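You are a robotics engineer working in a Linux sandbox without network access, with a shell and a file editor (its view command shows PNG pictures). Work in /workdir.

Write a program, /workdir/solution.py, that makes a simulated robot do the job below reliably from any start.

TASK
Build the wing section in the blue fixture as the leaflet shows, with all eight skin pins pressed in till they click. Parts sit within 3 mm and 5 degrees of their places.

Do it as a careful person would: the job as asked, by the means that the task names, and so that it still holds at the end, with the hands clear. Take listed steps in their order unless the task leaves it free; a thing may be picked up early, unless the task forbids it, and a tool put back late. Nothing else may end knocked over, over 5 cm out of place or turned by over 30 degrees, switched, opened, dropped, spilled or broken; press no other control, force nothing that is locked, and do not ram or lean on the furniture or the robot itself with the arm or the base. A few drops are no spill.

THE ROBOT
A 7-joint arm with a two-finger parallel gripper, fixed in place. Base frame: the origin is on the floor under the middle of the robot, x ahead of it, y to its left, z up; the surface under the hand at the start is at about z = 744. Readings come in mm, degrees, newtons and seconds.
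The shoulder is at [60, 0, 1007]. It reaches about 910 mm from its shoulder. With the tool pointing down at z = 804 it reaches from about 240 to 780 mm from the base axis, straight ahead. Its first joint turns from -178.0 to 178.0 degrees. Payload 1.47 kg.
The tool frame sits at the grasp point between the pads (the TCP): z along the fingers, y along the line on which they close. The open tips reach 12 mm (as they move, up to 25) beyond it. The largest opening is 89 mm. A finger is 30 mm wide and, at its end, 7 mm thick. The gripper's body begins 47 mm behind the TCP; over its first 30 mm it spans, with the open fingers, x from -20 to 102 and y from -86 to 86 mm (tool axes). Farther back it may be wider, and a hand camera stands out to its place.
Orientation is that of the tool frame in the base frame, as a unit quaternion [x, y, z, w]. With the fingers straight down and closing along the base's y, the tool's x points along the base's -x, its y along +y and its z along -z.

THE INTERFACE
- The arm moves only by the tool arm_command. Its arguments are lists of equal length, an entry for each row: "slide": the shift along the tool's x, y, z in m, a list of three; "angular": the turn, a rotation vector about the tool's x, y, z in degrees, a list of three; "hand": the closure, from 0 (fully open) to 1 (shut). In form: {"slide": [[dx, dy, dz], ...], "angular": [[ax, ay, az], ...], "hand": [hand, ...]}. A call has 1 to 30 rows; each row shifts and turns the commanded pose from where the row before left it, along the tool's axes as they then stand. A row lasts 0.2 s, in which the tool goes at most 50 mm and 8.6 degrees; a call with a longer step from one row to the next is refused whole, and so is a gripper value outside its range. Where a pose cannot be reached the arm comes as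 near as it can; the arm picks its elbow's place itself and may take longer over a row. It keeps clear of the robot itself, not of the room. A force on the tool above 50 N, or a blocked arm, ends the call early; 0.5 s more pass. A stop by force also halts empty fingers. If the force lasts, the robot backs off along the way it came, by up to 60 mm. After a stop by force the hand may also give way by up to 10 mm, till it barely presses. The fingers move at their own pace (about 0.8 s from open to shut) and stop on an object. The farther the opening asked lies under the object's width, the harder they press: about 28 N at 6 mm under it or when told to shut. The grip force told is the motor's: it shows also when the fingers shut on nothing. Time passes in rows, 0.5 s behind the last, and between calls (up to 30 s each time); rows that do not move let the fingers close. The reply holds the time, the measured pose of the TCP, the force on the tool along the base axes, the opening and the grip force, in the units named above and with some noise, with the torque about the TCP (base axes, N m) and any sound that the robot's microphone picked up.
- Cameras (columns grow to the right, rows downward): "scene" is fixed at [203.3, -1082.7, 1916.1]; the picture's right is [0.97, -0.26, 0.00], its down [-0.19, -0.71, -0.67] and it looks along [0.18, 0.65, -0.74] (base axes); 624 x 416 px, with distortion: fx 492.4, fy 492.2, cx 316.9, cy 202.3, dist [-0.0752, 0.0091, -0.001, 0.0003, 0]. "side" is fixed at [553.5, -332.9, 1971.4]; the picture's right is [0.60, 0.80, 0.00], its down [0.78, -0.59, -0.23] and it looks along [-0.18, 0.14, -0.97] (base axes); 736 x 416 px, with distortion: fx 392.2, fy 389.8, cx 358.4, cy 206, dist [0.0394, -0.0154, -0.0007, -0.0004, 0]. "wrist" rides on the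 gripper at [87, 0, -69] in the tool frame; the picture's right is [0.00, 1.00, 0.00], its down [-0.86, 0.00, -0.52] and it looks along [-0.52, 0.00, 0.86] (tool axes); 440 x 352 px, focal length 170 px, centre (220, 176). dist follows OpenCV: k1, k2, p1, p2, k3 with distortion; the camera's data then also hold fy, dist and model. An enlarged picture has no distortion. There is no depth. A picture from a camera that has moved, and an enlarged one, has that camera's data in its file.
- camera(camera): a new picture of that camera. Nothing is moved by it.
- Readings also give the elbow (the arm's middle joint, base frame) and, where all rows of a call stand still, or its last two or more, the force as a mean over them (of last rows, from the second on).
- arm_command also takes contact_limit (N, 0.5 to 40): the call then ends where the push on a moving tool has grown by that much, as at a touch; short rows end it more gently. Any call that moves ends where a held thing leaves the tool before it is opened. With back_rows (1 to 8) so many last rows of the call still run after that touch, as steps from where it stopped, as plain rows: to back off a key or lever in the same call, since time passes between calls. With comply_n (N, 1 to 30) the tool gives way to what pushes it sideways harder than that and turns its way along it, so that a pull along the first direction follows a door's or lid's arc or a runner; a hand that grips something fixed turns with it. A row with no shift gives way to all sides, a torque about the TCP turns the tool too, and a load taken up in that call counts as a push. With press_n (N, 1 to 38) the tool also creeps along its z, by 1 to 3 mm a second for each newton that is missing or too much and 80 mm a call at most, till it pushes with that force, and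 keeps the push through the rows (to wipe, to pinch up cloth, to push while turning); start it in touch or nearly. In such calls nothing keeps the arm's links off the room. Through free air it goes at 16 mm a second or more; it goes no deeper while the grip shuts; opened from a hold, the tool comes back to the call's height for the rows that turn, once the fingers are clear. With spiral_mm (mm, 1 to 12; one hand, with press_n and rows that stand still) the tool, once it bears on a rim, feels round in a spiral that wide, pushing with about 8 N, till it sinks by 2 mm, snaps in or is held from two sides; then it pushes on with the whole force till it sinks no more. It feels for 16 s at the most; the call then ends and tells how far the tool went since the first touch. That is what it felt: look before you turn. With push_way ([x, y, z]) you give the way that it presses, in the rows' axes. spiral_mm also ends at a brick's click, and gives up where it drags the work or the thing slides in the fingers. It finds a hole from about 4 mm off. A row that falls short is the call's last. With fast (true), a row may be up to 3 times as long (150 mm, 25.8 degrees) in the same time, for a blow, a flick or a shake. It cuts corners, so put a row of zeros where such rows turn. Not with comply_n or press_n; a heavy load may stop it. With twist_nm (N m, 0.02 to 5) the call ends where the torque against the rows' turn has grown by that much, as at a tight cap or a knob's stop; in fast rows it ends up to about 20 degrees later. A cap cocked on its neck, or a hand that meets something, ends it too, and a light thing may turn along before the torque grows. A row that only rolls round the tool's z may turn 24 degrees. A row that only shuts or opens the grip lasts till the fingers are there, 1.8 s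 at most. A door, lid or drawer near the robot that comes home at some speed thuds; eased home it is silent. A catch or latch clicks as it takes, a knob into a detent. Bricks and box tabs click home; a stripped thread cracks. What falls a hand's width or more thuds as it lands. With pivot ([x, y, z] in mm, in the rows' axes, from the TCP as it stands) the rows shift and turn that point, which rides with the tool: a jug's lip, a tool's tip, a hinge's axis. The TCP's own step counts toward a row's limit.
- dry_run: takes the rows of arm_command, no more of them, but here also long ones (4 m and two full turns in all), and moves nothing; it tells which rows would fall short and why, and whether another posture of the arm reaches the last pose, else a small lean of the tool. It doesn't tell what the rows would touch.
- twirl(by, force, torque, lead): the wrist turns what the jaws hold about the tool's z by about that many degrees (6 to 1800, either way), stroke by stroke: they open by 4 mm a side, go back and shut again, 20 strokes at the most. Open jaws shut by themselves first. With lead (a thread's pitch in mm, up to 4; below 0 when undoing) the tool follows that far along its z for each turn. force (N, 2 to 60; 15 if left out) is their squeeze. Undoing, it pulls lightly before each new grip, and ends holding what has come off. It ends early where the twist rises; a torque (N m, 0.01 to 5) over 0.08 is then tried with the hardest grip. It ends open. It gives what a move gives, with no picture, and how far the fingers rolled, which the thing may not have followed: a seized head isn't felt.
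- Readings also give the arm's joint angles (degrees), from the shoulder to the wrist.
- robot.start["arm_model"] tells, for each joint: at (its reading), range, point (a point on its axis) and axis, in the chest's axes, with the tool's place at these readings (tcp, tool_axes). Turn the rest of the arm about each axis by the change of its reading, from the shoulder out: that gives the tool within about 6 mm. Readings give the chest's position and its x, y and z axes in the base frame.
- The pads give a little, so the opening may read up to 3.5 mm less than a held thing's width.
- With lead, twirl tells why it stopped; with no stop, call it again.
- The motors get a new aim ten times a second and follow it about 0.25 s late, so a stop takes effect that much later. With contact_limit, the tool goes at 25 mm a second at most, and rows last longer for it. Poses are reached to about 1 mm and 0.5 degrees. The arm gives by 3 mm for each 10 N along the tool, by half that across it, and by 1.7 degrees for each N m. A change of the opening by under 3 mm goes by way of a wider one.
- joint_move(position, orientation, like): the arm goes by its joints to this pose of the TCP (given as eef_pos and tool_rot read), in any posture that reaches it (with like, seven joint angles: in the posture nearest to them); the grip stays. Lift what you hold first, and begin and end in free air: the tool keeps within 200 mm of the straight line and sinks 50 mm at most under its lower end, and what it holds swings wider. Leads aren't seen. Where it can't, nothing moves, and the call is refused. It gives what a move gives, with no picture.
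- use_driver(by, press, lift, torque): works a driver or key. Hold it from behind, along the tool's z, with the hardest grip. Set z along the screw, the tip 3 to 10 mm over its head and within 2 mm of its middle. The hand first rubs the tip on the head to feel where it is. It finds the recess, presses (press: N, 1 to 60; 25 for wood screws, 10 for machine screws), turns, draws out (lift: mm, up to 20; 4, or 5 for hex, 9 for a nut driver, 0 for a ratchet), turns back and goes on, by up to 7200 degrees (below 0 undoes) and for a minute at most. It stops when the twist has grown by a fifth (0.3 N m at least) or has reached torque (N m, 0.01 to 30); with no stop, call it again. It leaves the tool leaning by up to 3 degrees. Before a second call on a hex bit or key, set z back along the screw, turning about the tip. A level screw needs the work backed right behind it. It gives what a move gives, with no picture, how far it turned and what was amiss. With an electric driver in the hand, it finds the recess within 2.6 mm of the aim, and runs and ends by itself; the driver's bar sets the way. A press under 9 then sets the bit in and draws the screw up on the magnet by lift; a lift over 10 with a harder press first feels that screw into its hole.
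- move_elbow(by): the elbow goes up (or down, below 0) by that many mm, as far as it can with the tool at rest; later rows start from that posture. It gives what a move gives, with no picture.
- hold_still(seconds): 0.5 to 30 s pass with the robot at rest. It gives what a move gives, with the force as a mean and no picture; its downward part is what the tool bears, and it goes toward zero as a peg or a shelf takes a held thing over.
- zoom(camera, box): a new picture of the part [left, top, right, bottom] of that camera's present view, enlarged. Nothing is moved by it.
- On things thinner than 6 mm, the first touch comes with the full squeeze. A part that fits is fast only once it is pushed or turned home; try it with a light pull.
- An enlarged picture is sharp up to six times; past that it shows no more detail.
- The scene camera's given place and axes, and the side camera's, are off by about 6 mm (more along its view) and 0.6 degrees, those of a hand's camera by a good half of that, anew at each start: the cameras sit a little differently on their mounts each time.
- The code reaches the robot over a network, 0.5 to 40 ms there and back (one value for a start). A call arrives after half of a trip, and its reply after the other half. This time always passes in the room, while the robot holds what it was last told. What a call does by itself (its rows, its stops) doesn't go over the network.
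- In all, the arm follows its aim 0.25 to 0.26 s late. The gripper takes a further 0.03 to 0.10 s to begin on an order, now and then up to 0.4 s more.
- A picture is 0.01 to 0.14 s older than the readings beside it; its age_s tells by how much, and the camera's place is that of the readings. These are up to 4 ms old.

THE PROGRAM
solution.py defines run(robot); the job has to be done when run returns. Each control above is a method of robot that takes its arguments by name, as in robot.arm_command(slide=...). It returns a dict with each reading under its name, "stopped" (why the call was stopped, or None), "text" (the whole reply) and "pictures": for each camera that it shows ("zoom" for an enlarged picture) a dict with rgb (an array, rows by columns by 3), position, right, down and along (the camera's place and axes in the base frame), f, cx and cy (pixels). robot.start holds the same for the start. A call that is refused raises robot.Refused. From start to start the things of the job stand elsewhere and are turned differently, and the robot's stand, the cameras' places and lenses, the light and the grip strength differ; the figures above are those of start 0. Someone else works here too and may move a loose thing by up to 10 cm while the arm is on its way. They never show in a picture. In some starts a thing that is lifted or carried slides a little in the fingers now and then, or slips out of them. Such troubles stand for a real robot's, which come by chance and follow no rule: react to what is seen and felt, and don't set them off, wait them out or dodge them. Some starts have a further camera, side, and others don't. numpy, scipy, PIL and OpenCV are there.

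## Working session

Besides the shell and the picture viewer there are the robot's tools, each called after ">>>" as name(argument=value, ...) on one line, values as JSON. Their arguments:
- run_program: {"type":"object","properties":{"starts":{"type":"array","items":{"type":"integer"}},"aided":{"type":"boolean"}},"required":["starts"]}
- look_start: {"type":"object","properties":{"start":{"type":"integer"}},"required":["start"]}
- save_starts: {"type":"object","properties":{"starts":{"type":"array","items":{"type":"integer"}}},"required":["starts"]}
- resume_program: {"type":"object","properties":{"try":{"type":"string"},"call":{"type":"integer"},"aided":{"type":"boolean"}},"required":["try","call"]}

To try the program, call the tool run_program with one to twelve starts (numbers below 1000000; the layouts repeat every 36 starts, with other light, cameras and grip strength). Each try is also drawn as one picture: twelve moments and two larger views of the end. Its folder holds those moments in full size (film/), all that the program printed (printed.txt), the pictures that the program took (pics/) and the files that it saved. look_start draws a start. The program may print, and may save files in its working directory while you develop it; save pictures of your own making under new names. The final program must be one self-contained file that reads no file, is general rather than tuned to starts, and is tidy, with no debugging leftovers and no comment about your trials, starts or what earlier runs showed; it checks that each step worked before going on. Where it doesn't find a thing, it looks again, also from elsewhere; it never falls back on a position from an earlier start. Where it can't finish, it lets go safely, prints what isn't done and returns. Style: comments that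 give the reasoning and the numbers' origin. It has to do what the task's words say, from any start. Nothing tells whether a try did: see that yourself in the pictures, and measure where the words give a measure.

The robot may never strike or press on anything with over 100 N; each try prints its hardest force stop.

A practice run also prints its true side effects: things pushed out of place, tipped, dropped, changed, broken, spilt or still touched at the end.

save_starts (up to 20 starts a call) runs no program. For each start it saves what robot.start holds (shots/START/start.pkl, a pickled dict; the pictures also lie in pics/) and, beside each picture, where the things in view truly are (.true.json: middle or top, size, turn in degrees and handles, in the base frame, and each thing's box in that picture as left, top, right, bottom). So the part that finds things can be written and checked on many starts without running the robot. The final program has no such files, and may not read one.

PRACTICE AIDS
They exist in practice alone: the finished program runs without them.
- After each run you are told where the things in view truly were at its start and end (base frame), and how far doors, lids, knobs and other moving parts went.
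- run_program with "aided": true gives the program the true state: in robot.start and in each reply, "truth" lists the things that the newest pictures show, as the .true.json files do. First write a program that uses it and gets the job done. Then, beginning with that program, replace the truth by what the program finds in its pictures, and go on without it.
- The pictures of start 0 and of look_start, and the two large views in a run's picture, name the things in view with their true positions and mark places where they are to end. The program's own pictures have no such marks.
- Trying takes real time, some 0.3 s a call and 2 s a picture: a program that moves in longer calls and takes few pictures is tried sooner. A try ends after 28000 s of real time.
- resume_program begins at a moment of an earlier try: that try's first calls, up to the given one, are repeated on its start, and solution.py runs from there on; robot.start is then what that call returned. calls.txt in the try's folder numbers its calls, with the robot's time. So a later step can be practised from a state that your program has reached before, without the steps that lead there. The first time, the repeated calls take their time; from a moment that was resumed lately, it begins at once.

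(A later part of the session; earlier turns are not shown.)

View /workdir/pics/s1.png

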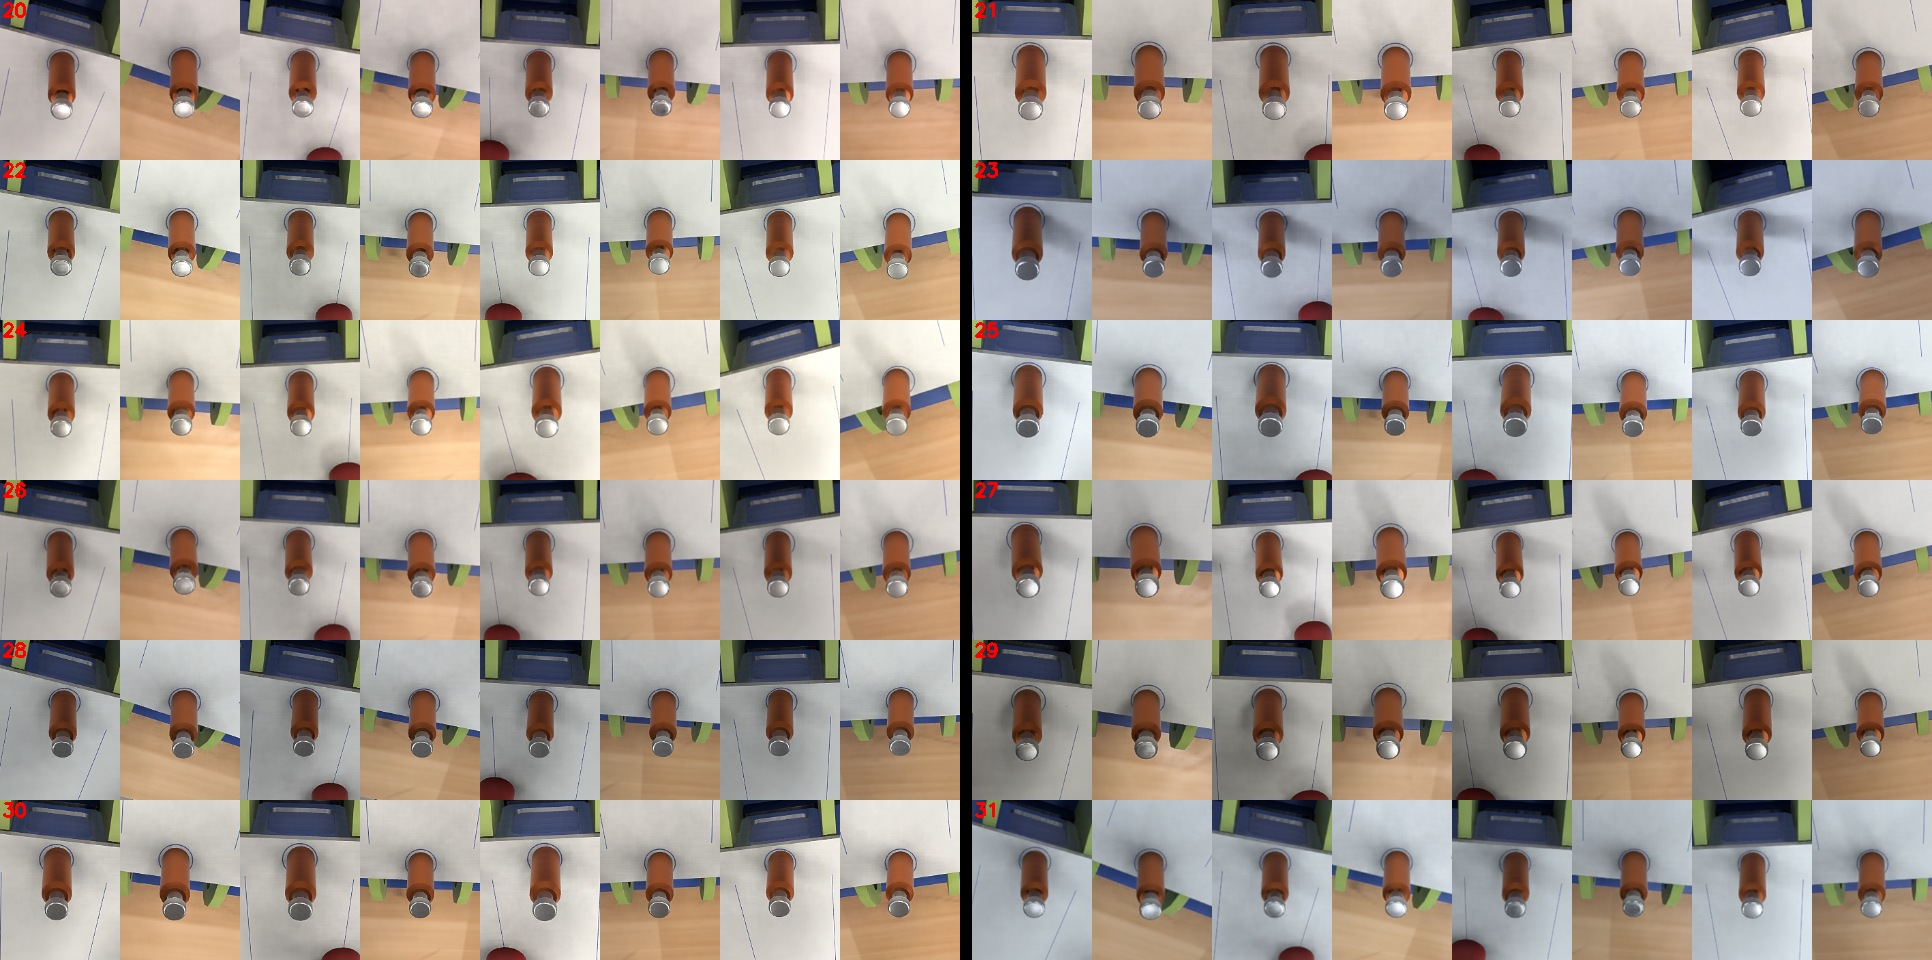

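>>> run_program(starts=[32,33,34,35,56,57,58,61,63,64,65,67])

```text
start 32: the program ran to its end; ended at 537 s after 408 calls; force stops 0; side effects: none; picture: runs/035_start32/film.png
truly, at the start (base frame, mm): wing rib middle [452.0, 388.0, 773.0], turned -90.0 degrees; wing rib middle [452.0, 354.0, 773.0], turned -90.0 degrees; wing rib middle [452.0, 320.0, 773.0], turned -90.0 degrees; wing rib middle [452.0, 286.0, 773.0], turned -90.0 degrees; wing rib middle [452.0, 252.0, 773.0], turned -90.0 degrees; wing spar middle [437.0, -146.0, 758.0], turned -2.0 degrees; stringer middle [507.0, 462.0, 746.0], turned 11.0 degrees; wing spar middle [450.0, -179.0, 758.0], turned 0.0 degrees; stringer middle [434.0, 522.0, 746.0], turned -3.0 degrees; skin panel middle [512.0, -282.0, 754.0], turned -178.0 degrees; skin pin middle [324.0, -402.0, 771.0], turned 0.0 degrees; skin pin middle [360.0, -402.0, 771.0], turned 0.0 degrees; skin pin middle [396.0, -402.0, 771.0], turned 0.0 degrees; skin pin middle [432.0, -402.0, 771.0], turned 0.0 degrees; skin pin middle [468.0, -402.0, 771.0], turned 0.0 degrees; skin pin middle [504.0, -402.0, 771.0], turned 0.0 degrees
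truly, at the end (base frame, mm): wing rib middle [462.0, 151.0, 777.0], turned -90.0 degrees; wing rib middle [463.0, 103.0, 777.0], turned -90.0 degrees; wing rib middle [463.0, 55.0, 777.0], turned -90.0 degrees; wing rib middle [463.0, 7.0, 777.0], turned -90.0 degrees; wing rib middle [463.0, -41.0, 777.0], turned -90.0 degrees; wing spar middle [510.0, 55.0, 784.0], turned -90.0 degrees; stringer middle [470.0, 55.0, 796.0], turned 90.0 degrees; wing spar middle [390.0, 55.0, 784.0], turned 90.0 degrees; stringer middle [430.0, 55.0, 796.0], turned 90.0 degrees; skin panel middle [450.0, 55.0, 817.0], turned -90.0 degrees; skin pin middle [390.0, -17.0, 816.0], turned 45.0 degrees; skin pin middle [510.0, -17.0, 817.0], turned 45.0 degrees; skin pin middle [510.0, 31.0, 817.0], turned 45.0 degrees; skin pin middle [390.0, 127.0, 817.0], turned 45.0 degrees; skin pin middle [510.0, 127.0, 817.0], turned 45.0 degrees; skin pin middle [510.0, 79.0, 817.0], turned 45.0 degrees
The wing section is built and all eight pins are home.

start 33: the program ran to its end; ended at 539 s after 409 calls; force stops 0; side effects: none; picture: runs/035_start33/film.png
truly, at the start (base frame, mm): wing rib middle [452.0, 338.0, 773.0], turned -90.0 degrees; wing rib middle [452.0, 304.0, 773.0], turned -90.0 degrees; wing rib middle [452.0, 270.0, 773.0], turned -90.0 degrees; wing rib middle [452.0, 236.0, 773.0], turned -90.0 degrees; wing rib middle [452.0, 202.0, 773.0], turned -90.0 degrees; wing spar middle [506.0, -192.0, 758.0], turned 0.0 degrees; stringer middle [439.0, 379.0, 746.0], turned -6.0 degrees; wing spar middle [444.0, -225.0, 758.0], turned 0.0 degrees; stringer middle [447.0, 450.0, 746.0], turned 7.0 degrees; skin panel middle [419.0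, -334.0, 754.0], turned -4.0 degrees; skin pin middle [324.0, -452.0, 771.0], turned 0.0 degrees; skin pin middle [360.0, -452.0, 771.0], turned 0.0 degrees; skin pin middle [396.0, -452.0, 771.0], turned 0.0 degrees; skin pin middle [432.0, -452.0, 771.0], turned 0.0 degrees; skin pin middle [468.0, -452.0, 771.0], turned 0.0 degrees; skin pin middle [504.0, -452.0, 771.0], turned 0.0 degrees
truly, at the end (base frame, mm): wing rib middle [463.0, 101.0, 777.0], turned -90.0 degrees; wing rib middle [463.0, 53.0, 777.0], turned -90.0 degrees; wing rib middle [463.0, 5.0, 777.0], turned -90.0 degrees; wing rib middle [462.0, -43.0, 777.0], turned -90.0 degrees; wing rib middle [462.0, -91.0, 777.0], turned -90.0 degrees; wing spar middle [510.0, 4.0, 784.0], turned 90.0 degrees; stringer middle [430.0, 4.0, 796.0], turned -90.0 degrees; wing spar middle [390.0, 5.0, 784.0], turned 90.0 degrees; stringer middle [470.0, 4.0, 796.0], turned 90.0 degrees; skin panel middle [450.0, 5.0, 817.0], turned 90.0 degrees; skin pin middle [390.0, -67.0, 817.0], turned 45.0 degrees; skin pin middle [510.0, -68.0, 817.0], turned 45.0 degrees; skin pin middle [390.0, -19.0, 817.0], turned 45.0 degrees; skin pin middle [510.0, -20.0, 817.0], turned 45.0 degrees; skin pin middle [510.0, 28.0, 817.0], turned 45.0 degrees; skin pin middle [510.0, 76.0, 817.0], turned 45.0 degrees
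The wing section is built and all eight pins are home.

start 34: the program ran to its end; ended at 545 s after 408 calls; force stops 0; side effects: none; picture: runs/035_start34/film.png
truly, at the start (base frame, mm): wing rib middle [452.0, 338.0, 773.0], turned -90.0 degrees; wing rib middle [452.0, 304.0, 773.0], turned -90.0 degrees; wing rib middle [452.0, 270.0, 773.0], turned -90.0 degrees; wing rib middle [452.0, 236.0, 773.0], turned -90.0 degrees; wing rib middle [452.0, 202.0, 773.0], turned -90.0 degrees; wing spar middle [443.0, -196.0, 758.0], turned 12.0 degrees; stringer middle [431.0, 384.0, 746.0], turned -2.0 degrees; wing spar middle [282.0, -157.0, 758.0], turned 88.0 degrees; stringer middle [423.0, 446.0, 746.0], turned -1.0 degrees; skin panel middle [570.0, -335.0, 754.0], turned -1.0 degrees; skin pin middle [324.0, -452.0, 771.0], turned 0.0 degrees; skin pin middle [360.0, -452.0, 771.0], turned 0.0 degrees; skin pin middle [396.0, -452.0, 771.0], turned 0.0 degrees; skin pin middle [432.0, -452.0, 771.0], turned 0.0 degrees; skin pin middle [468.0, -452.0, 771.0], turned 0.0 degrees; skin pin middle [504.0, -452.0, 771.0], turned 0.0 degrees
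truly, at the end (base frame, mm): wing rib middle [463.0, 101.0, 777.0], turned -90.0 degrees; wing rib middle [463.0, 53.0, 777.0], turned -90.0 degrees; wing rib middle [463.0, 5.0, 777.0], turned -90.0 degrees; wing rib middle [463.0, -43.0, 777.0], turned -90.0 degrees; wing rib middle [463.0, -91.0, 777.0], turned -90.0 degrees; wing spar middle [510.0, 5.0, 784.0], turned 90.0 degrees; stringer middle [470.0, 5.0, 796.0], turned 90.0 degrees; wing spar middle [390.0, 5.0, 784.0], turned -90.0 degrees; stringer middle [430.0, 4.0, 796.0], turned 90.0 degrees; skin panel middle [450.0, 5.0, 817.0], turned 90.0 degrees; skin pin middle [390.0, -67.0, 817.0], turned 45.0 degrees; skin pin middle [510.0, -67.0, 817.0], turned 45.0 degrees; skin pin middle [390.0, -19.0, 817.0], turned 45.0 degrees; skin pin middle [510.0, -19.0, 817.0], turned 45.0 degrees; skin pin middle [510.0, 29.0, 817.0], turned 45.0 degrees; skin pin middle [510.0, 77.0, 817.0], turned 45.0 degrees
The wing section is built and all eight pins are home.

start 35: the program ran to its end; ended at 61 s after 42 calls; force stops 0; side effects: none; picture: runs/035_start35/film.png
truly, at the start (base frame, mm): wing rib middle [452.0, 238.0, 773.0], turned -90.0 degrees; wing rib middle [452.0, 204.0, 773.0], turned -90.0 degrees; wing rib middle [452.0, 170.0, 773.0], turned -90.0 degrees; wing rib middle [452.0, 136.0, 773.0], turned -90.0 degrees; wing rib middle [452.0, 102.0, 773.0], turned -90.0 degrees; wing spar middle [266.0, -354.0, 758.0], turned -88.0 degrees; stringer middle [407.0, 285.0, 746.0], turned -176.0 degrees; wing spar middle [419.0, -268.0, 758.0], turned -7.0 degrees; stringer middle [419.0, 396.0, 746.0], turned -30.0 degrees; skin panel middle [447.0,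 -450.0, 754.0], turned -4.0 degrees; skin pin middle [324.0, -552.0, 771.0], turned 0.0 degrees; skin pin middle [360.0, -552.0, 771.0], turned 0.0 degrees; skin pin middle [396.0, -552.0, 771.0], turned 0.0 degrees; skin pin middle [432.0, -552.0, 771.0], turned 0.0 degrees; skin pin middle [468.0, -552.0, 771.0], turned 0.0 degrees; skin pin middle [504.0, -552.0, 771.0], turned 0.0 degrees
truly, at the end (base frame, mm): wing rib middle [452.0, 238.0, 773.0], turned -90.0 degrees; wing rib middle [452.0, 204.0, 773.0], turned -90.0 degrees; wing rib middle [452.0, 170.0, 773.0], turned -90.0 degrees; wing rib middle [452.0, 136.0, 773.0], turned -90.0 degrees; wing rib middle [452.0, 102.0, 773.0], turned -90.0 degrees; wing spar middle [266.0, -354.0, 758.0], turned -88.0 degrees; stringer middle [407.0, 285.0, 746.0], turned -176.0 degrees; wing spar middle [419.0, -268.0, 758.0], turned -7.0 degrees; stringer middle [419.0, 396.0, 746.0], turned -30.0 degrees; skin panel middle [447.0, -450.0, 754.0], turned -4.0 degrees; skin pin middle [324.0, -552.0, 771.0], turned 0.0 degrees; skin pin middle [360.0, -552.0, 771.0], turned 0.0 degrees; skin pin middle [396.0, -552.0, 771.0], turned 0.0 degrees; skin pin middle [432.0, -552.0, 771.0], turned 0.0 degrees; skin pin middle [468.0, -552.0, 771.0], turned 0.0 degrees; skin pin middle [504.0, -552.0, 771.0], turned 0.0 degrees
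Stopping: not found: spar
Not in place: 5 x rib, 2 x spar, 2 x stringer, 1 x skin, 8 x pin

start 56: the program ran to its end; ended at 761 s after 569 calls; force stops 0; side effects: none; picture: runs/035_start56/film.png
truly, at the start (base frame, mm): wing rib middle [452.0, 388.0, 773.0], turned -90.0 degrees; wing rib middle [452.0, 354.0, 773.0], turned -90.0 degrees; wing rib middle [452.0, 320.0, 773.0], turned -90.0 degrees; wing rib middle [452.0, 286.0, 773.0], turned -90.0 degrees; wing rib middle [453.0, 252.0, 773.0], turned -90.0 degrees; wing spar middle [304.0, 15.0, 758.0], turned -84.0 degrees; stringer middle [588.0, 558.0, 746.0], turned 14.0 degrees; wing spar middle [456.0, -144.0, 758.0], turned 173.0 degrees; stringer middle [536.0, 436.0, 746.0], turned -7.0 degrees; skin panel middle [475.0, -284.0, 754.0], turned 175.0 degrees; skin pin middle [324.0, -402.0, 771.0], turned 0.0 degrees; skin pin middle [360.0, -402.0, 771.0], turned 0.0 degrees; skin pin middle [396.0, -402.0, 771.0], turned 0.0 degrees; skin pin middle [432.0, -402.0, 771.0], turned 0.0 degrees; skin pin middle [468.0, -402.0, 771.0], turned 0.0 degrees; skin pin middle [504.0, -402.0, 771.0], turned 0.0 degrees
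truly, at the end (base frame, mm): wing rib middle [462.0, 151.0, 777.0], turned -90.0 degrees; wing rib middle [462.0, 103.0, 777.0], turned -90.0 degrees; wing rib middle [462.0, 55.0, 777.0], turned -90.0 degrees; wing rib middle [462.0, 7.0, 777.0], turned -90.0 degrees; wing rib middle [462.0, -41.0, 777.0], turned -90.0 degrees; wing spar middle [390.0, 55.0, 784.0], turned 90.0 degrees; stringer middle [430.0, 54.0, 796.0], turned -90.0 degrees; wing spar middle [510.0, 55.0, 784.0], turned -90.0 degrees; stringer middle [470.0, 56.0, 796.0], turned 90.0 degrees; skin panel middle [450.0, 55.0, 817.0], turned -90.0 degrees; skin pin middle [390.0, -17.0, 817.0], turned 45.0 degrees; skin pin middle [510.0, -17.0, 817.0], turned 45.0 degrees; skin pin middle [510.0, 31.0, 817.0], turned 45.0 degrees; skin pin middle [390.0, 127.0, 817.0], turned -75.0 degrees; skin pin middle [510.0, 127.0, 817.0], turned 45.0 degrees; skin pin middle [510.0, 79.0, 817.0], turned 45.0 degrees
Trying again: the rib slipped out of the fingers
Trying again: stopped on the way: the held thing left the tool; the commanded pose is now the measured one
Trying again: stopped on the way: the held thing left the tool; the commanded pose is now the measured one
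The wing section is built and all eight pins are home.

start 57: the program ran to its end; ended at 527 s after 404 calls; force stops 0; side effects: none; picture: runs/035_start57/film.png
truly, at the start (base frame, mm): wing rib middle [223.0, 559.0, 773.0], turned -45.0 degrees; wing rib middle [247.0, 535.0, 773.0], turned -45.0 degrees; wing rib middle [271.0, 511.0, 773.0], turned -45.0 degrees; wing rib middle [295.0, 487.0, 773.0], turned -45.0 degrees; wing rib middle [319.0, 463.0, 773.0], turned -45.0 degrees; wing spar middle [586.0, 202.0, 758.0], turned 45.0 degrees; stringer middle [160.0, 601.0, 746.0], turned 47.0 degrees; wing spar middle [600.0, 146.0, 758.0], turned 40.0 degrees; stringer middle [116.0, 653.0, 746.0], turned -138.0 degrees; skin panel middle [728.0, 103.0, 754.0], turned 50.0 degrees; skin pin middle [690.0, -91.0, 771.0], turned 45.0 degrees; skin pin middle [716.0, -65.0, 771.0], turned 45.0 degrees; skin pin middle [741.0, -40.0, 771.0], turned 45.0 degrees; skin pin middle [767.0, -14.0, 771.0], turned 45.0 degrees; skin pin middle [792.0, 11.0, 771.0], turned 45.0 degrees; skin pin middle [817.0, 37.0, 771.0], turned 45.0 degrees
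truly, at the end (base frame, mm): wing rib middle [397.0, 399.0, 777.0], turned -45.0 degrees; wing rib middle [431.0, 365.0, 777.0], turned -45.0 degrees; wing rib middle [465.0, 331.0, 777.0], turned -45.0 degrees; wing rib middle [499.0, 297.0, 777.0], turned -45.0 degrees; wing rib middle [533.0, 263.0, 777.0], turned -45.0 degrees; wing spar middle [414.0, 279.0, 784.0], turned -45.0 degrees; stringer middle [471.0, 336.0, 796.0], turned -45.0 degrees; wing spar middle [499.0, 364.0, 784.0], turned -45.0 degrees; stringer middle [442.0, 308.0, 796.0], turned 135.0 degrees; skin panel middle [456.0, 321.0, 817.0], turned -45.0 degrees; skin pin middle [482.0, 381.0, 817.0], turned 90.0 degrees; skin pin middle [363.0, 330.0, 817.0], turned 45.0 degrees; skin pin middle [448.0, 415.0, 817.0], turned 45.0 degrees; skin pin middle [515.0, 347.0, 817.0], turned 90.0 degrees; skin pin middle [397.0, 296.0, 817.0], turned 45.0 degrees; skin pin middle [431.0, 262.0, 817.0], turned 90.0 degrees
The wing section is built and all eight pins are home.

start 58: the program ran to its end; ended at 535 s after 408 calls; force stops 0; side effects: none; picture: runs/035_start58/film.png
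truly, at the start (base frame, mm): wing rib middle [402.0, 338.0, 773.0], turned -90.0 degrees; wing rib middle [402.0, 304.0, 773.0], turned -90.0 degrees; wing rib middle [402.0, 270.0, 773.0], turned -90.0 degrees; wing rib middle [402.0, 236.0, 773.0], turned -90.0 degrees; wing rib middle [402.0, 202.0, 773.0], turned -90.0 degrees; wing spar middle [367.0, -200.0, 758.0], turned -4.0 degrees; stringer middle [461.0, 388.0, 746.0], turned 5.0 degrees; wing spar middle [596.0, -508.0, 758.0], turned 177.0 degrees; stringer middle [435.0, 476.0, 746.0], turned 24.0 degrees; skin panel middle [445.0, -323.0, 754.0], turned -173.0 degrees; skin pin middle [274.0, -452.0, 771.0], turned 0.0 degrees; skin pin middle [310.0, -452.0, 771.0], turned 0.0 degrees; skin pin middle [346.0, -452.0, 771.0], turned 0.0 degrees; skin pin middle [382.0, -452.0, 771.0], turned 0.0 degrees; skin pin middle [418.0, -452.0, 771.0], turned 0.0 degrees; skin pin middle [454.0, -452.0, 771.0], turned 0.0 degrees
truly, at the end (base frame, mm): wing rib middle [412.0, 101.0, 777.0], turned -90.0 degrees; wing rib middle [412.0, 53.0, 777.0], turned -90.0 degrees; wing rib middle [412.0, 5.0, 777.0], turned -90.0 degrees; wing rib middle [412.0, -43.0, 777.0], turned -90.0 degrees; wing rib middle [412.0, -91.0, 777.0], turned -90.0 degrees; wing spar middle [460.0, 5.0, 784.0], turned 90.0 degrees; stringer middle [380.0, 5.0, 796.0], turned 90.0 degrees; wing spar middle [340.0, 5.0, 784.0], turned 90.0 degrees; stringer middle [420.0, 4.0, 796.0], turned 90.0 degrees; skin panel middle [400.0, 5.0, 817.0], turned -90.0 degrees; skin pin middle [340.0, -67.0, 817.0], turned 45.0 degrees; skin pin middle [460.0, -67.0, 817.0], turned 45.0 degrees; skin pin middle [340.0, -19.0, 817.0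], turned 45.0 degrees; skin pin middle [460.0, -19.0, 817.0], turned 45.0 degrees; skin pin middle [340.0, 29.0, 817.0], turned 45.0 degrees; skin pin middle [460.0, 29.0, 817.0], turned 45.0 degrees
The wing section is built and all eight pins are home.

start 61: the program ran to its end; ended at 584 s after 440 calls; force stops 0; side effects: none; picture: runs/035_start61/film.png
truly, at the start (base frame, mm): wing rib middle [187.0, 594.0, 773.0], turned -45.0 degrees; wing rib middle [211.0, 570.0, 773.0], turned -45.0 degrees; wing rib middle [235.0, 546.0, 773.0], turned -45.0 degrees; wing rib middle [259.0, 522.0, 773.0], turned -45.0 degrees; wing rib middle [283.0, 498.0, 773.0], turned -45.0 degrees; wing spar middle [540.0, 217.0, 758.0], turned 42.0 degrees; stringer middle [376.0, 619.0, 746.0], turned 133.0 degrees; wing spar middle [528.0, 152.0, 758.0], turned -134.0 degrees; stringer middle [121.0, 673.0, 746.0], turned 59.0 degrees; skin panel middle [731.0, 190.0, 754.0], turned 38.0 degrees; skin pin middle [655.0, -55.0, 771.0], turned 45.0 degrees; skin pin middle [680.0, -30.0, 771.0], turned 45.0 degrees; skin pin middle [706.0, -4.0, 771.0], turned 45.0 degrees; skin pin middle [731.0, 21.0, 771.0], turned 45.0 degrees; skin pin middle [757.0, 47.0, 771.0], turned 45.0 degrees; skin pin middle [782.0, 72.0, 771.0], turned 45.0 degrees
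truly, at the end (base frame, mm): wing rib middle [362.0, 434.0, 777.0], turned -45.0 degrees; wing rib middle [396.0, 400.0, 777.0], turned -45.0 degrees; wing rib middle [430.0, 366.0, 777.0], turned -45.0 degrees; wing rib middle [464.0, 332.0, 777.0], turned -45.0 degrees; wing rib middle [498.0, 298.0, 777.0], turned -45.0 degrees; wing spar middle [378.0, 315.0, 784.0], turned -45.0 degrees; stringer middle [407.0, 343.0, 796.0], turned -45.0 degrees; wing spar middle [463.0, 400.0, 784.0], turned 135.0 degrees; stringer middle [436.0, 371.0, 796.0], turned -45.0 degrees; skin panel middle [421.0, 357.0, 817.0], turned -45.0 degrees; skin pin middle [361.0, 332.0, 816.0], turned 90.0 degrees; skin pin middle [446.0, 416.0, 817.0], turned 45.0 degrees; skin pin middle [327.0, 366.0, 817.0], turned 45.0 degrees; skin pin middle [412.0, 450.0, 817.0], turned 44.0 degrees; skin pin middle [395.0, 298.0, 817.0], turned 90.0 degrees; skin pin middle [480.0, 383.0, 817.0], turned 45.0 degrees
Trying again: the fingers met something on the way down to a stringer
The wing section is built and all eight pins are home.

start 63: the program ran to its end; ended at 778 s after 583 calls; force stops 0; side effects: none; picture: runs/035_start63/film.png
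truly, at the start (base frame, mm): wing rib middle [223.0, 559.0, 773.0], turned -45.0 degrees; wing rib middle [247.0, 535.0, 773.0], turned -45.0 degrees; wing rib middle [271.0, 511.0, 773.0], turned -45.0 degrees; wing rib middle [295.0, 487.0, 773.0], turned -45.0 degrees; wing rib middle [315.0, 459.0, 773.0], turned -45.0 degrees; wing spar middle [573.0, 181.0, 758.0], turned 44.0 degrees; stringer middle [149.0, 621.0, 746.0], turned 63.0 degrees; wing spar middle [598.0, 135.0, 758.0], turned 49.0 degrees; stringer middle [45.0, 652.0, 746.0], turned 52.0 degrees; skin panel middle [706.0, 82.0, 754.0], turned 40.0 degrees; skin pin middle [690.0, -91.0, 771.0], turned 45.0 degrees; skin pin middle [716.0, -65.0, 771.0], turned 45.0 degrees; skin pin middle [741.0, -40.0, 771.0], turned 45.0 degrees; skin pin middle [767.0, -14.0, 771.0], turned 45.0 degrees; skin pin middle [792.0, 11.0, 771.0], turned 45.0 degrees; skin pin middle [817.0, 37.0, 771.0], turned 45.0 degrees
truly, at the end (base frame, mm): wing rib middle [397.0, 398.0, 777.0], turned -45.0 degrees; wing rib middle [431.0, 364.0, 777.0], turned -45.0 degrees; wing rib middle [465.0, 330.0, 777.0], turned -45.0 degrees; wing rib middle [499.0, 296.0, 777.0], turned -45.0 degrees; wing rib middle [533.0, 262.0, 777.0], turned -45.0 degrees; wing spar middle [414.0, 279.0, 784.0], turned 135.0 degrees; stringer middle [470.0, 335.0, 796.0], turned -45.0 degrees; wing spar middle [499.0, 364.0, 784.0], turned -45.0 degrees; stringer middle [442.0, 307.0, 796.0], turned 135.0 degrees; skin panel middle [456.0, 321.0, 817.0], turned -45.0 degrees; skin pin middle [482.0, 381.0, 817.0], turned 90.0 degrees; skin pin middle [363.0, 330.0, 817.0], turned 44.0 degrees; skin pin middle [448.0, 415.0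, 817.0], turned 45.0 degrees; skin pin middle [397.0, 296.0, 817.0], turned 43.0 degrees; skin pin middle [516.0, 347.0, 817.0], turned 90.0 degrees; skin pin middle [431.0, 262.0, 817.0], turned 90.0 degrees
Trying again: the stringer does not lie between the fingers as planned
Trying again: the stringer does not lie between the fingers as planned
Trying again: the stringer does not lie between the fingers as planned
Trying again: the stringer does not lie between the fingers as planned
Trying again: the stringer does not lie between the fingers as planned
Trying again: the stringer does not lie between the fingers as planned
The wing section is built and all eight pins are home.

start 64: the program ran to its end; ended at 569 s after 427 calls; force stops 0; side effects: none; picture: runs/035_start64/film.png
truly, at the start (base frame, mm): wing rib middle [452.0, 388.0, 773.0], turned -90.0 degrees; wing rib middle [452.0, 354.0, 773.0], turned -90.0 degrees; wing rib middle [452.0, 320.0, 773.0], turned -90.0 degrees; wing rib middle [452.0, 286.0, 773.0], turned -90.0 degrees; wing rib middle [452.0, 252.0, 773.0], turned -90.0 degrees; wing spar middle [473.0, -123.0, 758.0], turned 9.0 degrees; stringer middle [539.0, 454.0, 746.0], turned -17.0 degrees; wing spar middle [681.0, -328.0, 758.0], turned -67.0 degrees; stringer middle [511.0, 547.0, 746.0], turned 8.0 degrees; skin panel middle [426.0, -259.0, 754.0], turned 8.0 degrees; skin pin middle [324.0, -402.0, 771.0], turned 0.0 degrees; skin pin middle [360.0, -402.0, 771.0], turned 0.0 degrees; skin pin middle [396.0, -402.0, 771.0], turned 0.0 degrees; skin pin middle [432.0, -402.0, 771.0], turned 0.0 degrees; skin pin middle [468.0, -402.0, 771.0], turned 0.0 degrees; skin pin middle [504.0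, -402.0, 771.0], turned 0.0 degrees
truly, at the end (base frame, mm): wing rib middle [462.0, 151.0, 777.0], turned -90.0 degrees; wing rib middle [462.0, 103.0, 777.0], turned -90.0 degrees; wing rib middle [462.0, 55.0, 777.0], turned -90.0 degrees; wing rib middle [462.0, 7.0, 777.0], turned -90.0 degrees; wing rib middle [462.0, -41.0, 777.0], turned -90.0 degrees; wing spar middle [389.0, 55.0, 784.0], turned 90.0 degrees; stringer middle [469.0, 54.0, 796.0], turned 90.0 degrees; wing spar middle [510.0, 55.0, 784.0], turned -90.0 degrees; stringer middle [430.0, 55.0, 796.0], turned -90.0 degrees; skin panel middle [450.0, 55.0, 817.0], turned 90.0 degrees; skin pin middle [390.0, -17.0, 816.0], turned 45.0 degrees; skin pin middle [510.0, -17.0, 817.0], turned 45.0 degrees; skin pin middle [510.0, 31.0, 817.0], turned 45.0 degrees; skin pin middle [389.0, 127.0, 817.0], turned 45.0 degrees; skin pin middle [510.0, 127.0, 817.0], turned 45.0 degrees; skin pin middle [510.0, 79.0, 817.0], turned 45.0 degrees
The wing section is built and all eight pins are home.

start 65: the program ran to its end; ended at 589 s after 435 calls; force stops 0; side effects: none; picture: runs/035_start65/film.png
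truly, at the start (base frame, mm): wing rib middle [152.0, 559.0, 773.0], turned -45.0 degrees; wing rib middle [176.0, 535.0, 773.0], turned -45.0 degrees; wing rib middle [200.0, 511.0, 773.0], turned -45.0 degrees; wing rib middle [224.0, 487.0, 773.0], turned -45.0 degrees; wing rib middle [248.0, 463.0, 773.0], turned -45.0 degrees; wing spar middle [270.0, 240.0, 758.0], turned -56.0 degrees; stringer middle [90.0, 568.0, 746.0], turned 51.0 degrees; wing spar middle [517.0, 177.0, 758.0], turned 51.0 degrees; stringer middle [107.0, 700.0, 746.0], turned 53.0 degrees; skin panel middle [689.0, 132.0, 754.0], turned 44.0 degrees; skin pin middle [619.0, -91.0, 771.0], turned 45.0 degrees; skin pin middle [645.0, -65.0, 771.0], turned 45.0 degrees; skin pin middle [670.0, -40.0, 771.0], turned 45.0 degrees; skin pin middle [696.0, -14.0, 771.0], turned 45.0 degrees; skin pin middle [721.0, 11.0, 771.0], turned 45.0 degrees; skin pin middle [747.0, 37.0, 771.0], turned 45.0 degrees
truly, at the end (base frame, mm): wing rib middle [327.0, 398.0, 777.0], turned -45.0 degrees; wing rib middle [360.0, 364.0, 777.0], turned -45.0 degrees; wing rib middle [394.0, 330.0, 777.0], turned -45.0 degrees; wing rib middle [428.0, 297.0, 777.0], turned -45.0 degrees; wing rib middle [462.0, 263.0, 777.0], turned -45.0 degrees; wing spar middle [428.0, 364.0, 784.0], turned -45.0 degrees; stringer middle [372.0, 307.0, 796.0], turned -45.0 degrees; wing spar middle [343.0, 279.0, 784.0], turned 135.0 degrees; stringer middle [399.0, 336.0, 796.0], turned 135.0 degrees; skin panel middle [385.0, 322.0, 817.0], turned -45.0 degrees; skin pin middle [360.0, 262.0, 817.0], turned 90.0 degrees; skin pin middle [445.0, 347.0, 817.0], turned 45.0 degrees; skin pin middle [326.0, 296.0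, 817.0], turned 28.0 degrees; skin pin middle [411.0, 381.0, 817.0], turned 45.0 degrees; skin pin middle [292.0, 330.0, 817.0], turned 44.0 degrees; skin pin middle [377.0, 415.0, 817.0], turned 45.0 degrees
Trying again: the fingers met something on the way down to a stringer
The wing section is built and all eight pins are home.

start 67: the program ran to its end; ended at 557 s after 424 calls; force stops 0; side effects: none; picture: runs/035_start67/film.png
truly, at the start (base frame, mm): wing rib middle [402.0, 388.0, 773.0], turned -90.0 degrees; wing rib middle [402.0, 354.0, 773.0], turned -90.0 degrees; wing rib middle [402.0, 320.0, 773.0], turned -90.0 degrees; wing rib middle [402.0, 286.0, 773.0], turned -90.0 degrees; wing rib middle [402.0, 252.0, 773.0], turned -90.0 degrees; wing spar middle [388.0, -142.0, 758.0], turned 177.0 degrees; stringer middle [427.0, 429.0, 746.0], turned -5.0 degrees; wing spar middle [252.0, 16.0, 758.0], turned -94.0 degrees; stringer middle [411.0, 535.0, 746.0], turned 6.0 degrees; skin panel middle [420.0, -286.0, 754.0], turned 1.0 degrees; skin pin middle [274.0, -402.0, 771.0], turned 0.0 degrees; skin pin middle [310.0, -402.0, 771.0], turned 0.0 degrees; skin pin middle [346.0, -402.0, 771.0], turned 0.0 degrees; skin pin middle [382.0, -402.0, 771.0], turned 0.0 degrees; skin pin middle [418.0, -402.0, 771.0], turned 0.0 degrees; skin pin middle [454.0, -402.0, 771.0], turned 0.0 degrees
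truly, at the end (base frame, mm): wing rib middle [412.0, 151.0, 777.0], turned -90.0 degrees; wing rib middle [412.0, 103.0, 777.0], turned -90.0 degrees; wing rib middle [412.0, 55.0, 777.0], turned -90.0 degrees; wing rib middle [412.0, 7.0, 777.0], turned -90.0 degrees; wing rib middle [412.0, -41.0, 777.0], turned -90.0 degrees; wing spar middle [460.0, 55.0, 784.0], turned -90.0 degrees; stringer middle [380.0, 56.0, 796.0], turned -90.0 degrees; wing spar middle [339.0, 55.0, 784.0], turned 90.0 degrees; stringer middle [420.0, 55.0, 796.0], turned 90.0 degrees; skin panel middle [400.0, 55.0, 817.0], turned 90.0 degrees; skin pin middle [340.0, -17.0, 817.0], turned 45.0 degrees; skin pin middle [460.0, -17.0, 817.0], turned 45.0 degrees; skin pin middle [339.0, 31.0, 817.0], turned 45.0 degrees; skin pin middle [460.0, 31.0, 817.0], turned 45.0 degrees; skin pin middle [460.0, 79.0, 817.0], turned 45.0 degrees; skin pin middle [460.0, 127.0, 817.0], turned 45.0 degrees
The wing section is built and all eight pins are home.
```

```bash
cd /workdir && ls runs/035_start35/pics | grep png | tr '\n' ' '; python3 - <<'E'
import glob,cv2,numpy as np
fs=sorted(glob.glob('runs/035_start35/pics/*.png')); ims=[]
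for f in fs:
    if 'side' in f or '000_wrist' in f: continue
    im=cv2.resize(cv2.imread(f),(375,300)); cv2.putText(im,f.split('/')[-1][:-4],(5,20),0,.6,(0,0,255),2); ims.append(im)
ims=[ims[i] for i in (0,6,7,8,9,14,15,18,19,22,23,1) if i<len(ims)]
while len(ims)%4: ims.append(ims[0]*0)
cv2.imwrite('pics/s1.png',np.vstack([np.hstack(ims[i:i+4]) for i in range(0,len(ims),4)]))
E
```

```text
000_scene.png 000_side.png 000_wrist.png 004_wrist.png 006_wrist.png 007_zoom.png 009_wrist.png 010_zoom.png 013_wrist.png 014_zoom.png 016_wrist.png 017_zoom.png 020_zoom.png 022_zoom.png 025_zoom.png 027_zoom.png 030_wrist.png 031_zoom.png 033_wrist.png 034_zoom.png 037_wrist.png 038_zoom.png 040_wrist.png 041_zoom.png 044_wrist.png 045_zoom.png 047_wrist.png 048_zoom.png 
```

View /workdir/pics/s1.png

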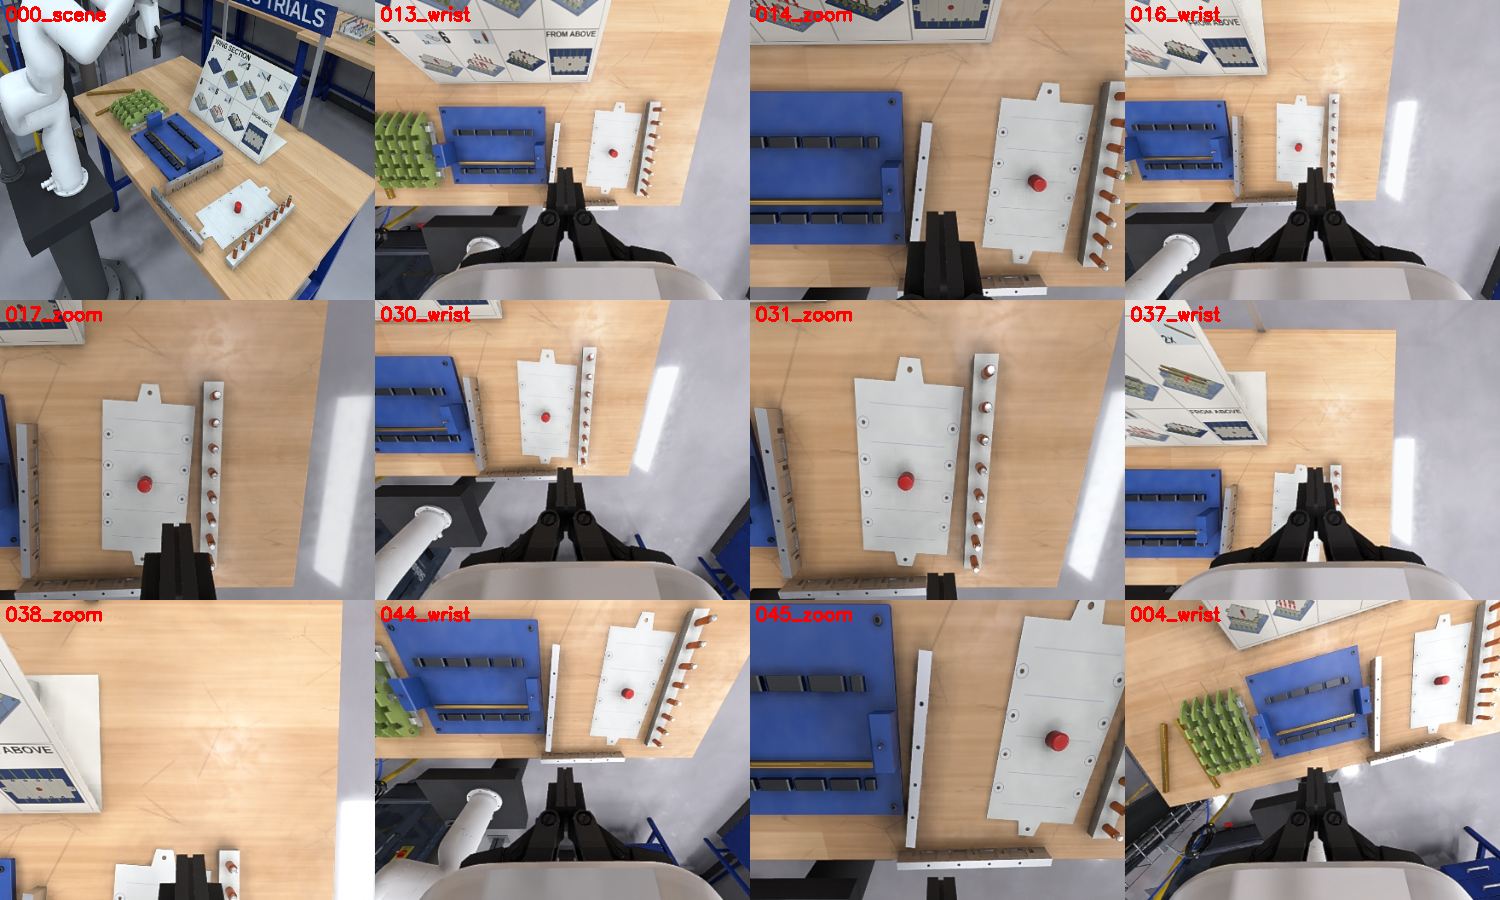

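```bash
cd /workdir && cat dev/t5.py | head -50; grep -n "class FakeRobot" -A25 dev/*.py | head -60; awk '$2>200 && $2<330' runs/035_start63/calls.txt | tr '\n' ';' | cut -c1-2500; ls runs/035_start63/pics | grep png | sed -n 48,85p | tr '\n' ' '
```

```text
exec(open('dev/lib.py').read())
def rjob(run,k=-1):
    R=runviews(run)
    if isinstance(k,float): k=min(range(len(R)),key=lambda i:abs(R[i]['t']-k))
    sc=rscene(R[k]); job=Job(FakeRobot(0)); sc.arm=job.arm; job.scene=sc; sc.extent=(-202,380,-612,582)
    for p in sc.parts:
        if p.kind is RIB and p.seat is None: p.rest=min([sc.rack@s for s in SLOTS],key=lambda T:norm(offset(T,p.T)))
        if p.kind is PIN and p.seat is None: p.rest=min([sc.bar@s for s in SOCKETS],key=lambda T:norm(offset(T,p.T)))
    return job,sc
def sim(job,kind,n=6):
    "play the planner with ideal outcomes"
    sc=job.scene; sc.held=None
    for _ in range(n):
        if not job.open_seats(kind): print('done'); return
        seat=job.open_seats(kind)[0]; t=time.time()
        try: g=job.choose(kind,seat)
        except GiveUp as e: print('GIVEUP',round(time.time()-t)); return
        print('%4.1f'%(time.time()-t),end=' '); devgrasp(job,g); p=g.part; p.T=g.outcome if g.purpose=='aside' else g.goal; p.tried.append(g.grip.cost)
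        if g.purpose=='seat': p.seat=g.goal
        if g.purpose!='aside' or slant(p.T[:3,2])<1 and kind not in (RIB,PIN): p.rest=p.T
def setT(sc,p,xyz,z):
    p.T=min([q for q in [p.T]],key=id)
if __name__=='__main__':
    for a in sys.argv[1:]:
        run,t,kind=a.split(':'); print('==',a); job,sc=rjob(run,float(t)); sim(job,KINDS[kind],9)
dev/lib.py:85:class FakeRobot:
dev/lib.py-86-    def __init__(s,n): s.start=pickle.load(open(f'/workdir/shots/{n}/start.pkl','rb'))
dev/lib.py-87-def fake(n):
dev/lib.py-88-    r=FakeRobot(n); a=Arm(r); return r,a,Scene(r,a)
dev/lib.py-89-KINDS={k.name:k for k in STEPS}
dev/lib.py-90-def runviews(run):
dev/lib.py-91-    """records of a run with their View and Scene"""
dev/lib.py-92-    import os
dev/lib.py-93-    d=f'/workdir/runs/{run}'; R=[]; f=open(d+'/views.pkl','rb')
dev/lib.py-94-    while True:
dev/lib.py-95-        try: R.append(pickle.load(f))
dev/lib.py-96-        except EOFError: break
dev/lib.py-97-    files=sorted(p for p in glob.glob(d+'/pics/*.png') if not os.path.basename(p).startswith('000'))
dev/lib.py-98-    for r in R: r['file']=files[r['n']-1] if r['n']<=len(files) else None
dev/lib.py-99-    return R
dev/lib.py-100-def rview(r):
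dev/lib.py-101-    sh=dict(r['shot']); sh['rgb']=np.array(Image.open(r['file']).convert('RGB')); v=View(sh,r['cast']); v.T=r['T']; v.tool=r['tool']; v.hand=[(hand_shape(round(r['gap'])),v.tool)]; return v
dev/lib.py-102-def rscene(r):
dev/lib.py-103-    _,a,sc=fake(0); sc.fixture=r['fixture']; sc.bench=sc.fixture@shift(z=-12); sc.rack,sc.bar,sc.stand=r['rack'],r['bar'],r['stand']; sc.mount,sc.eye,sc.bias,sc.grip=r['mount'],r['eye'],r['bias'],r['grip']
dev/lib.py-104-    for n,T,seated,held in r['parts']:
dev/lib.py-105-        p=Part(KINDS[n],T); p.seat=T if seated else None; sc.parts.append(p)
dev/lib.py-106-        if held: sc.held=p
dev/lib.py-107-    return sc
156 203.1 s arm_command;157 203.1 s zoom;158 204.3 s arm_command;159 205.7 s arm_command;160 206.8 s arm_command;161 207.9 s arm_command;162 209.3 s joint_move;163 209.4 s zoom;164 212.6 s joint_move;165 214.4 s arm_command;166 214.5 s zoom;167 215.7 s arm_command;168 218.7 s arm_command;169 219.8 s arm_command;170 219.8 s zoom;171 221.1 s arm_command;172 222.2 s arm_command;173 223.1 s arm_command;174 224.2 s arm_command;175 226.7 s joint_move;176 226.8 s zoom;177 228.9 s joint_move;178 228.9 s zoom;179 231.4 s joint_move;180 231.4 s zoom;181 233.9 s joint_move;182 233.9 s zoom;183 239.4 s joint_move;184 239.5 s zoom;185 241.6 s joint_move;186 241.7 s zoom;187 244.3 s joint_move;188 244.4 s zoom;189 246.8 s joint_move;190 246.8 s zoom;191 249.5 s joint_move;192 250.6 s arm_command;193 250.6 s zoom;194 251.9 s arm_command;195 254.8 s arm_command;196 255.9 s arm_command;197 256.0 s zoom;198 257.1 s arm_command;199 258.2 s arm_command;200 259.4 s arm_command;201 260.5 s arm_command;202 263.4 s joint_move;203 263.4 s zoom;204 265.5 s joint_move;205 265.6 s zoom;206 268.2 s joint_move;207 268.2 s zoom;208 270.5 s joint_move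;209 270.6 s zoom;210 275.8 s joint_move;211 275.8 s zoom;212 278.0 s joint_move;213 278.0 s zoom;214 280.6 s joint_move;215 280.6 s zoom;216 283.1 s joint_move;217 283.1 s zoom;218 286.2 s joint_move;219 287.4 s arm_command;220 287.4 s zoom;221 288.6 s arm_command;222 291.6 s arm_command;223 292.7 s arm_command;224 292.7 s zoom;225 293.9 s arm_command;226 295.2 s arm_command;227 297.2 s joint_move;228 297.3 s zoom;229 299.2 s arm_command;230 300.9 s arm_command;231 300.9 s zoom;232 302.1 s arm_command;233 303.4 s arm_command;234 304.6 s arm_command;235 305.5 s arm_command;236 306.8 s joint_move;237 306.8 s zoom;238 309.6 s joint_move;239 311.4 s arm_command;240 311.5 s zoom;241 312.8 s arm_command;242 315.7 s arm_command;243 316.6 s arm_command;244 316.6 s zoom;245 317.8 s arm_command;246 318.9 s arm_command;247 319.8 s arm_command;248 320.9 s arm_command;249 323.9 s joint_move;250 323.9 s zoom;251 326.0 s joint_move;252 326.1 s zoom;253 328.7 s joint_move;254 328.7 s zoom;
177_zoom.png 182_zoom.png 185_zoom.png 192_zoom.png 195_zoom.png 199_zoom.png 206_zoom.png 208_zoom.png 210_zoom.png 213_zoom.png 215_zoom.png 217_zoom.png 219_zoom.png 222_zoom.png 225_zoom.png 229_zoom.png 236_zoom.png 238_zoom.png 240_zoom.png 242_zoom.png 245_zoom.png 247_zoom.png 249_zoom.png 251_zoom.png 254_zoom.png 259_zoom.png 263_zoom.png 266_zoom.png 272_zoom.png 276_zoom.png 280_zoom.png 286_zoom.png 289_zoom.png 291_zoom.png 293_zoom.png 295_zoom.png 297_zoom.png 299_zoom.png 
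```

>>> save_starts(starts=[20,21,22,23,24,25,26,27,28,29,30,31,32,33,34,35])

```text
shots/20: start.pkl, pics/000_scene.true.json, pics/000_wrist.true.json, pics/000_side.true.json
shots/21: start.pkl, pics/000_scene.true.json, pics/000_wrist.true.json, pics/000_side.true.json
shots/22: start.pkl, pics/000_scene.true.json, pics/000_wrist.true.json, pics/000_side.true.json
shots/23: start.pkl, pics/000_scene.true.json, pics/000_wrist.true.json, pics/000_side.true.json
shots/24: start.pkl, pics/000_scene.true.json, pics/000_wrist.true.json, pics/000_side.true.json
shots/25: start.pkl, pics/000_scene.true.json, pics/000_wrist.true.json, pics/000_side.true.json
shots/26: start.pkl, pics/000_scene.true.json, pics/000_wrist.true.json, pics/000_side.true.json
shots/27: start.pkl, pics/000_scene.true.json, pics/000_wrist.true.json, pics/000_side.true.json
shots/28: start.pkl, pics/000_scene.true.json, pics/000_wrist.true.json, pics/000_side.true.json
shots/29: start.pkl, pics/000_scene.true.json, pics/000_wrist.true.json, pics/000_side.true.json
shots/30: start.pkl, pics/000_scene.true.json, pics/000_wrist.true.json, pics/000_side.true.json
shots/31: start.pkl, pics/000_scene.true.json, pics/000_wrist.true.json, pics/000_side.true.json
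shots/32: start.pkl, pics/000_scene.true.json, pics/000_wrist.true.json, pics/000_side.true.json
shots/33: start.pkl, pics/000_scene.true.json, pics/000_wrist.true.json, pics/000_side.true.json
shots/34: start.pkl, pics/000_scene.true.json, pics/000_wrist.true.json, pics/000_side.true.json
shots/35: start.pkl, pics/000_scene.true.json, pics/000_wrist.true.json, pics/000_side.true.json
```

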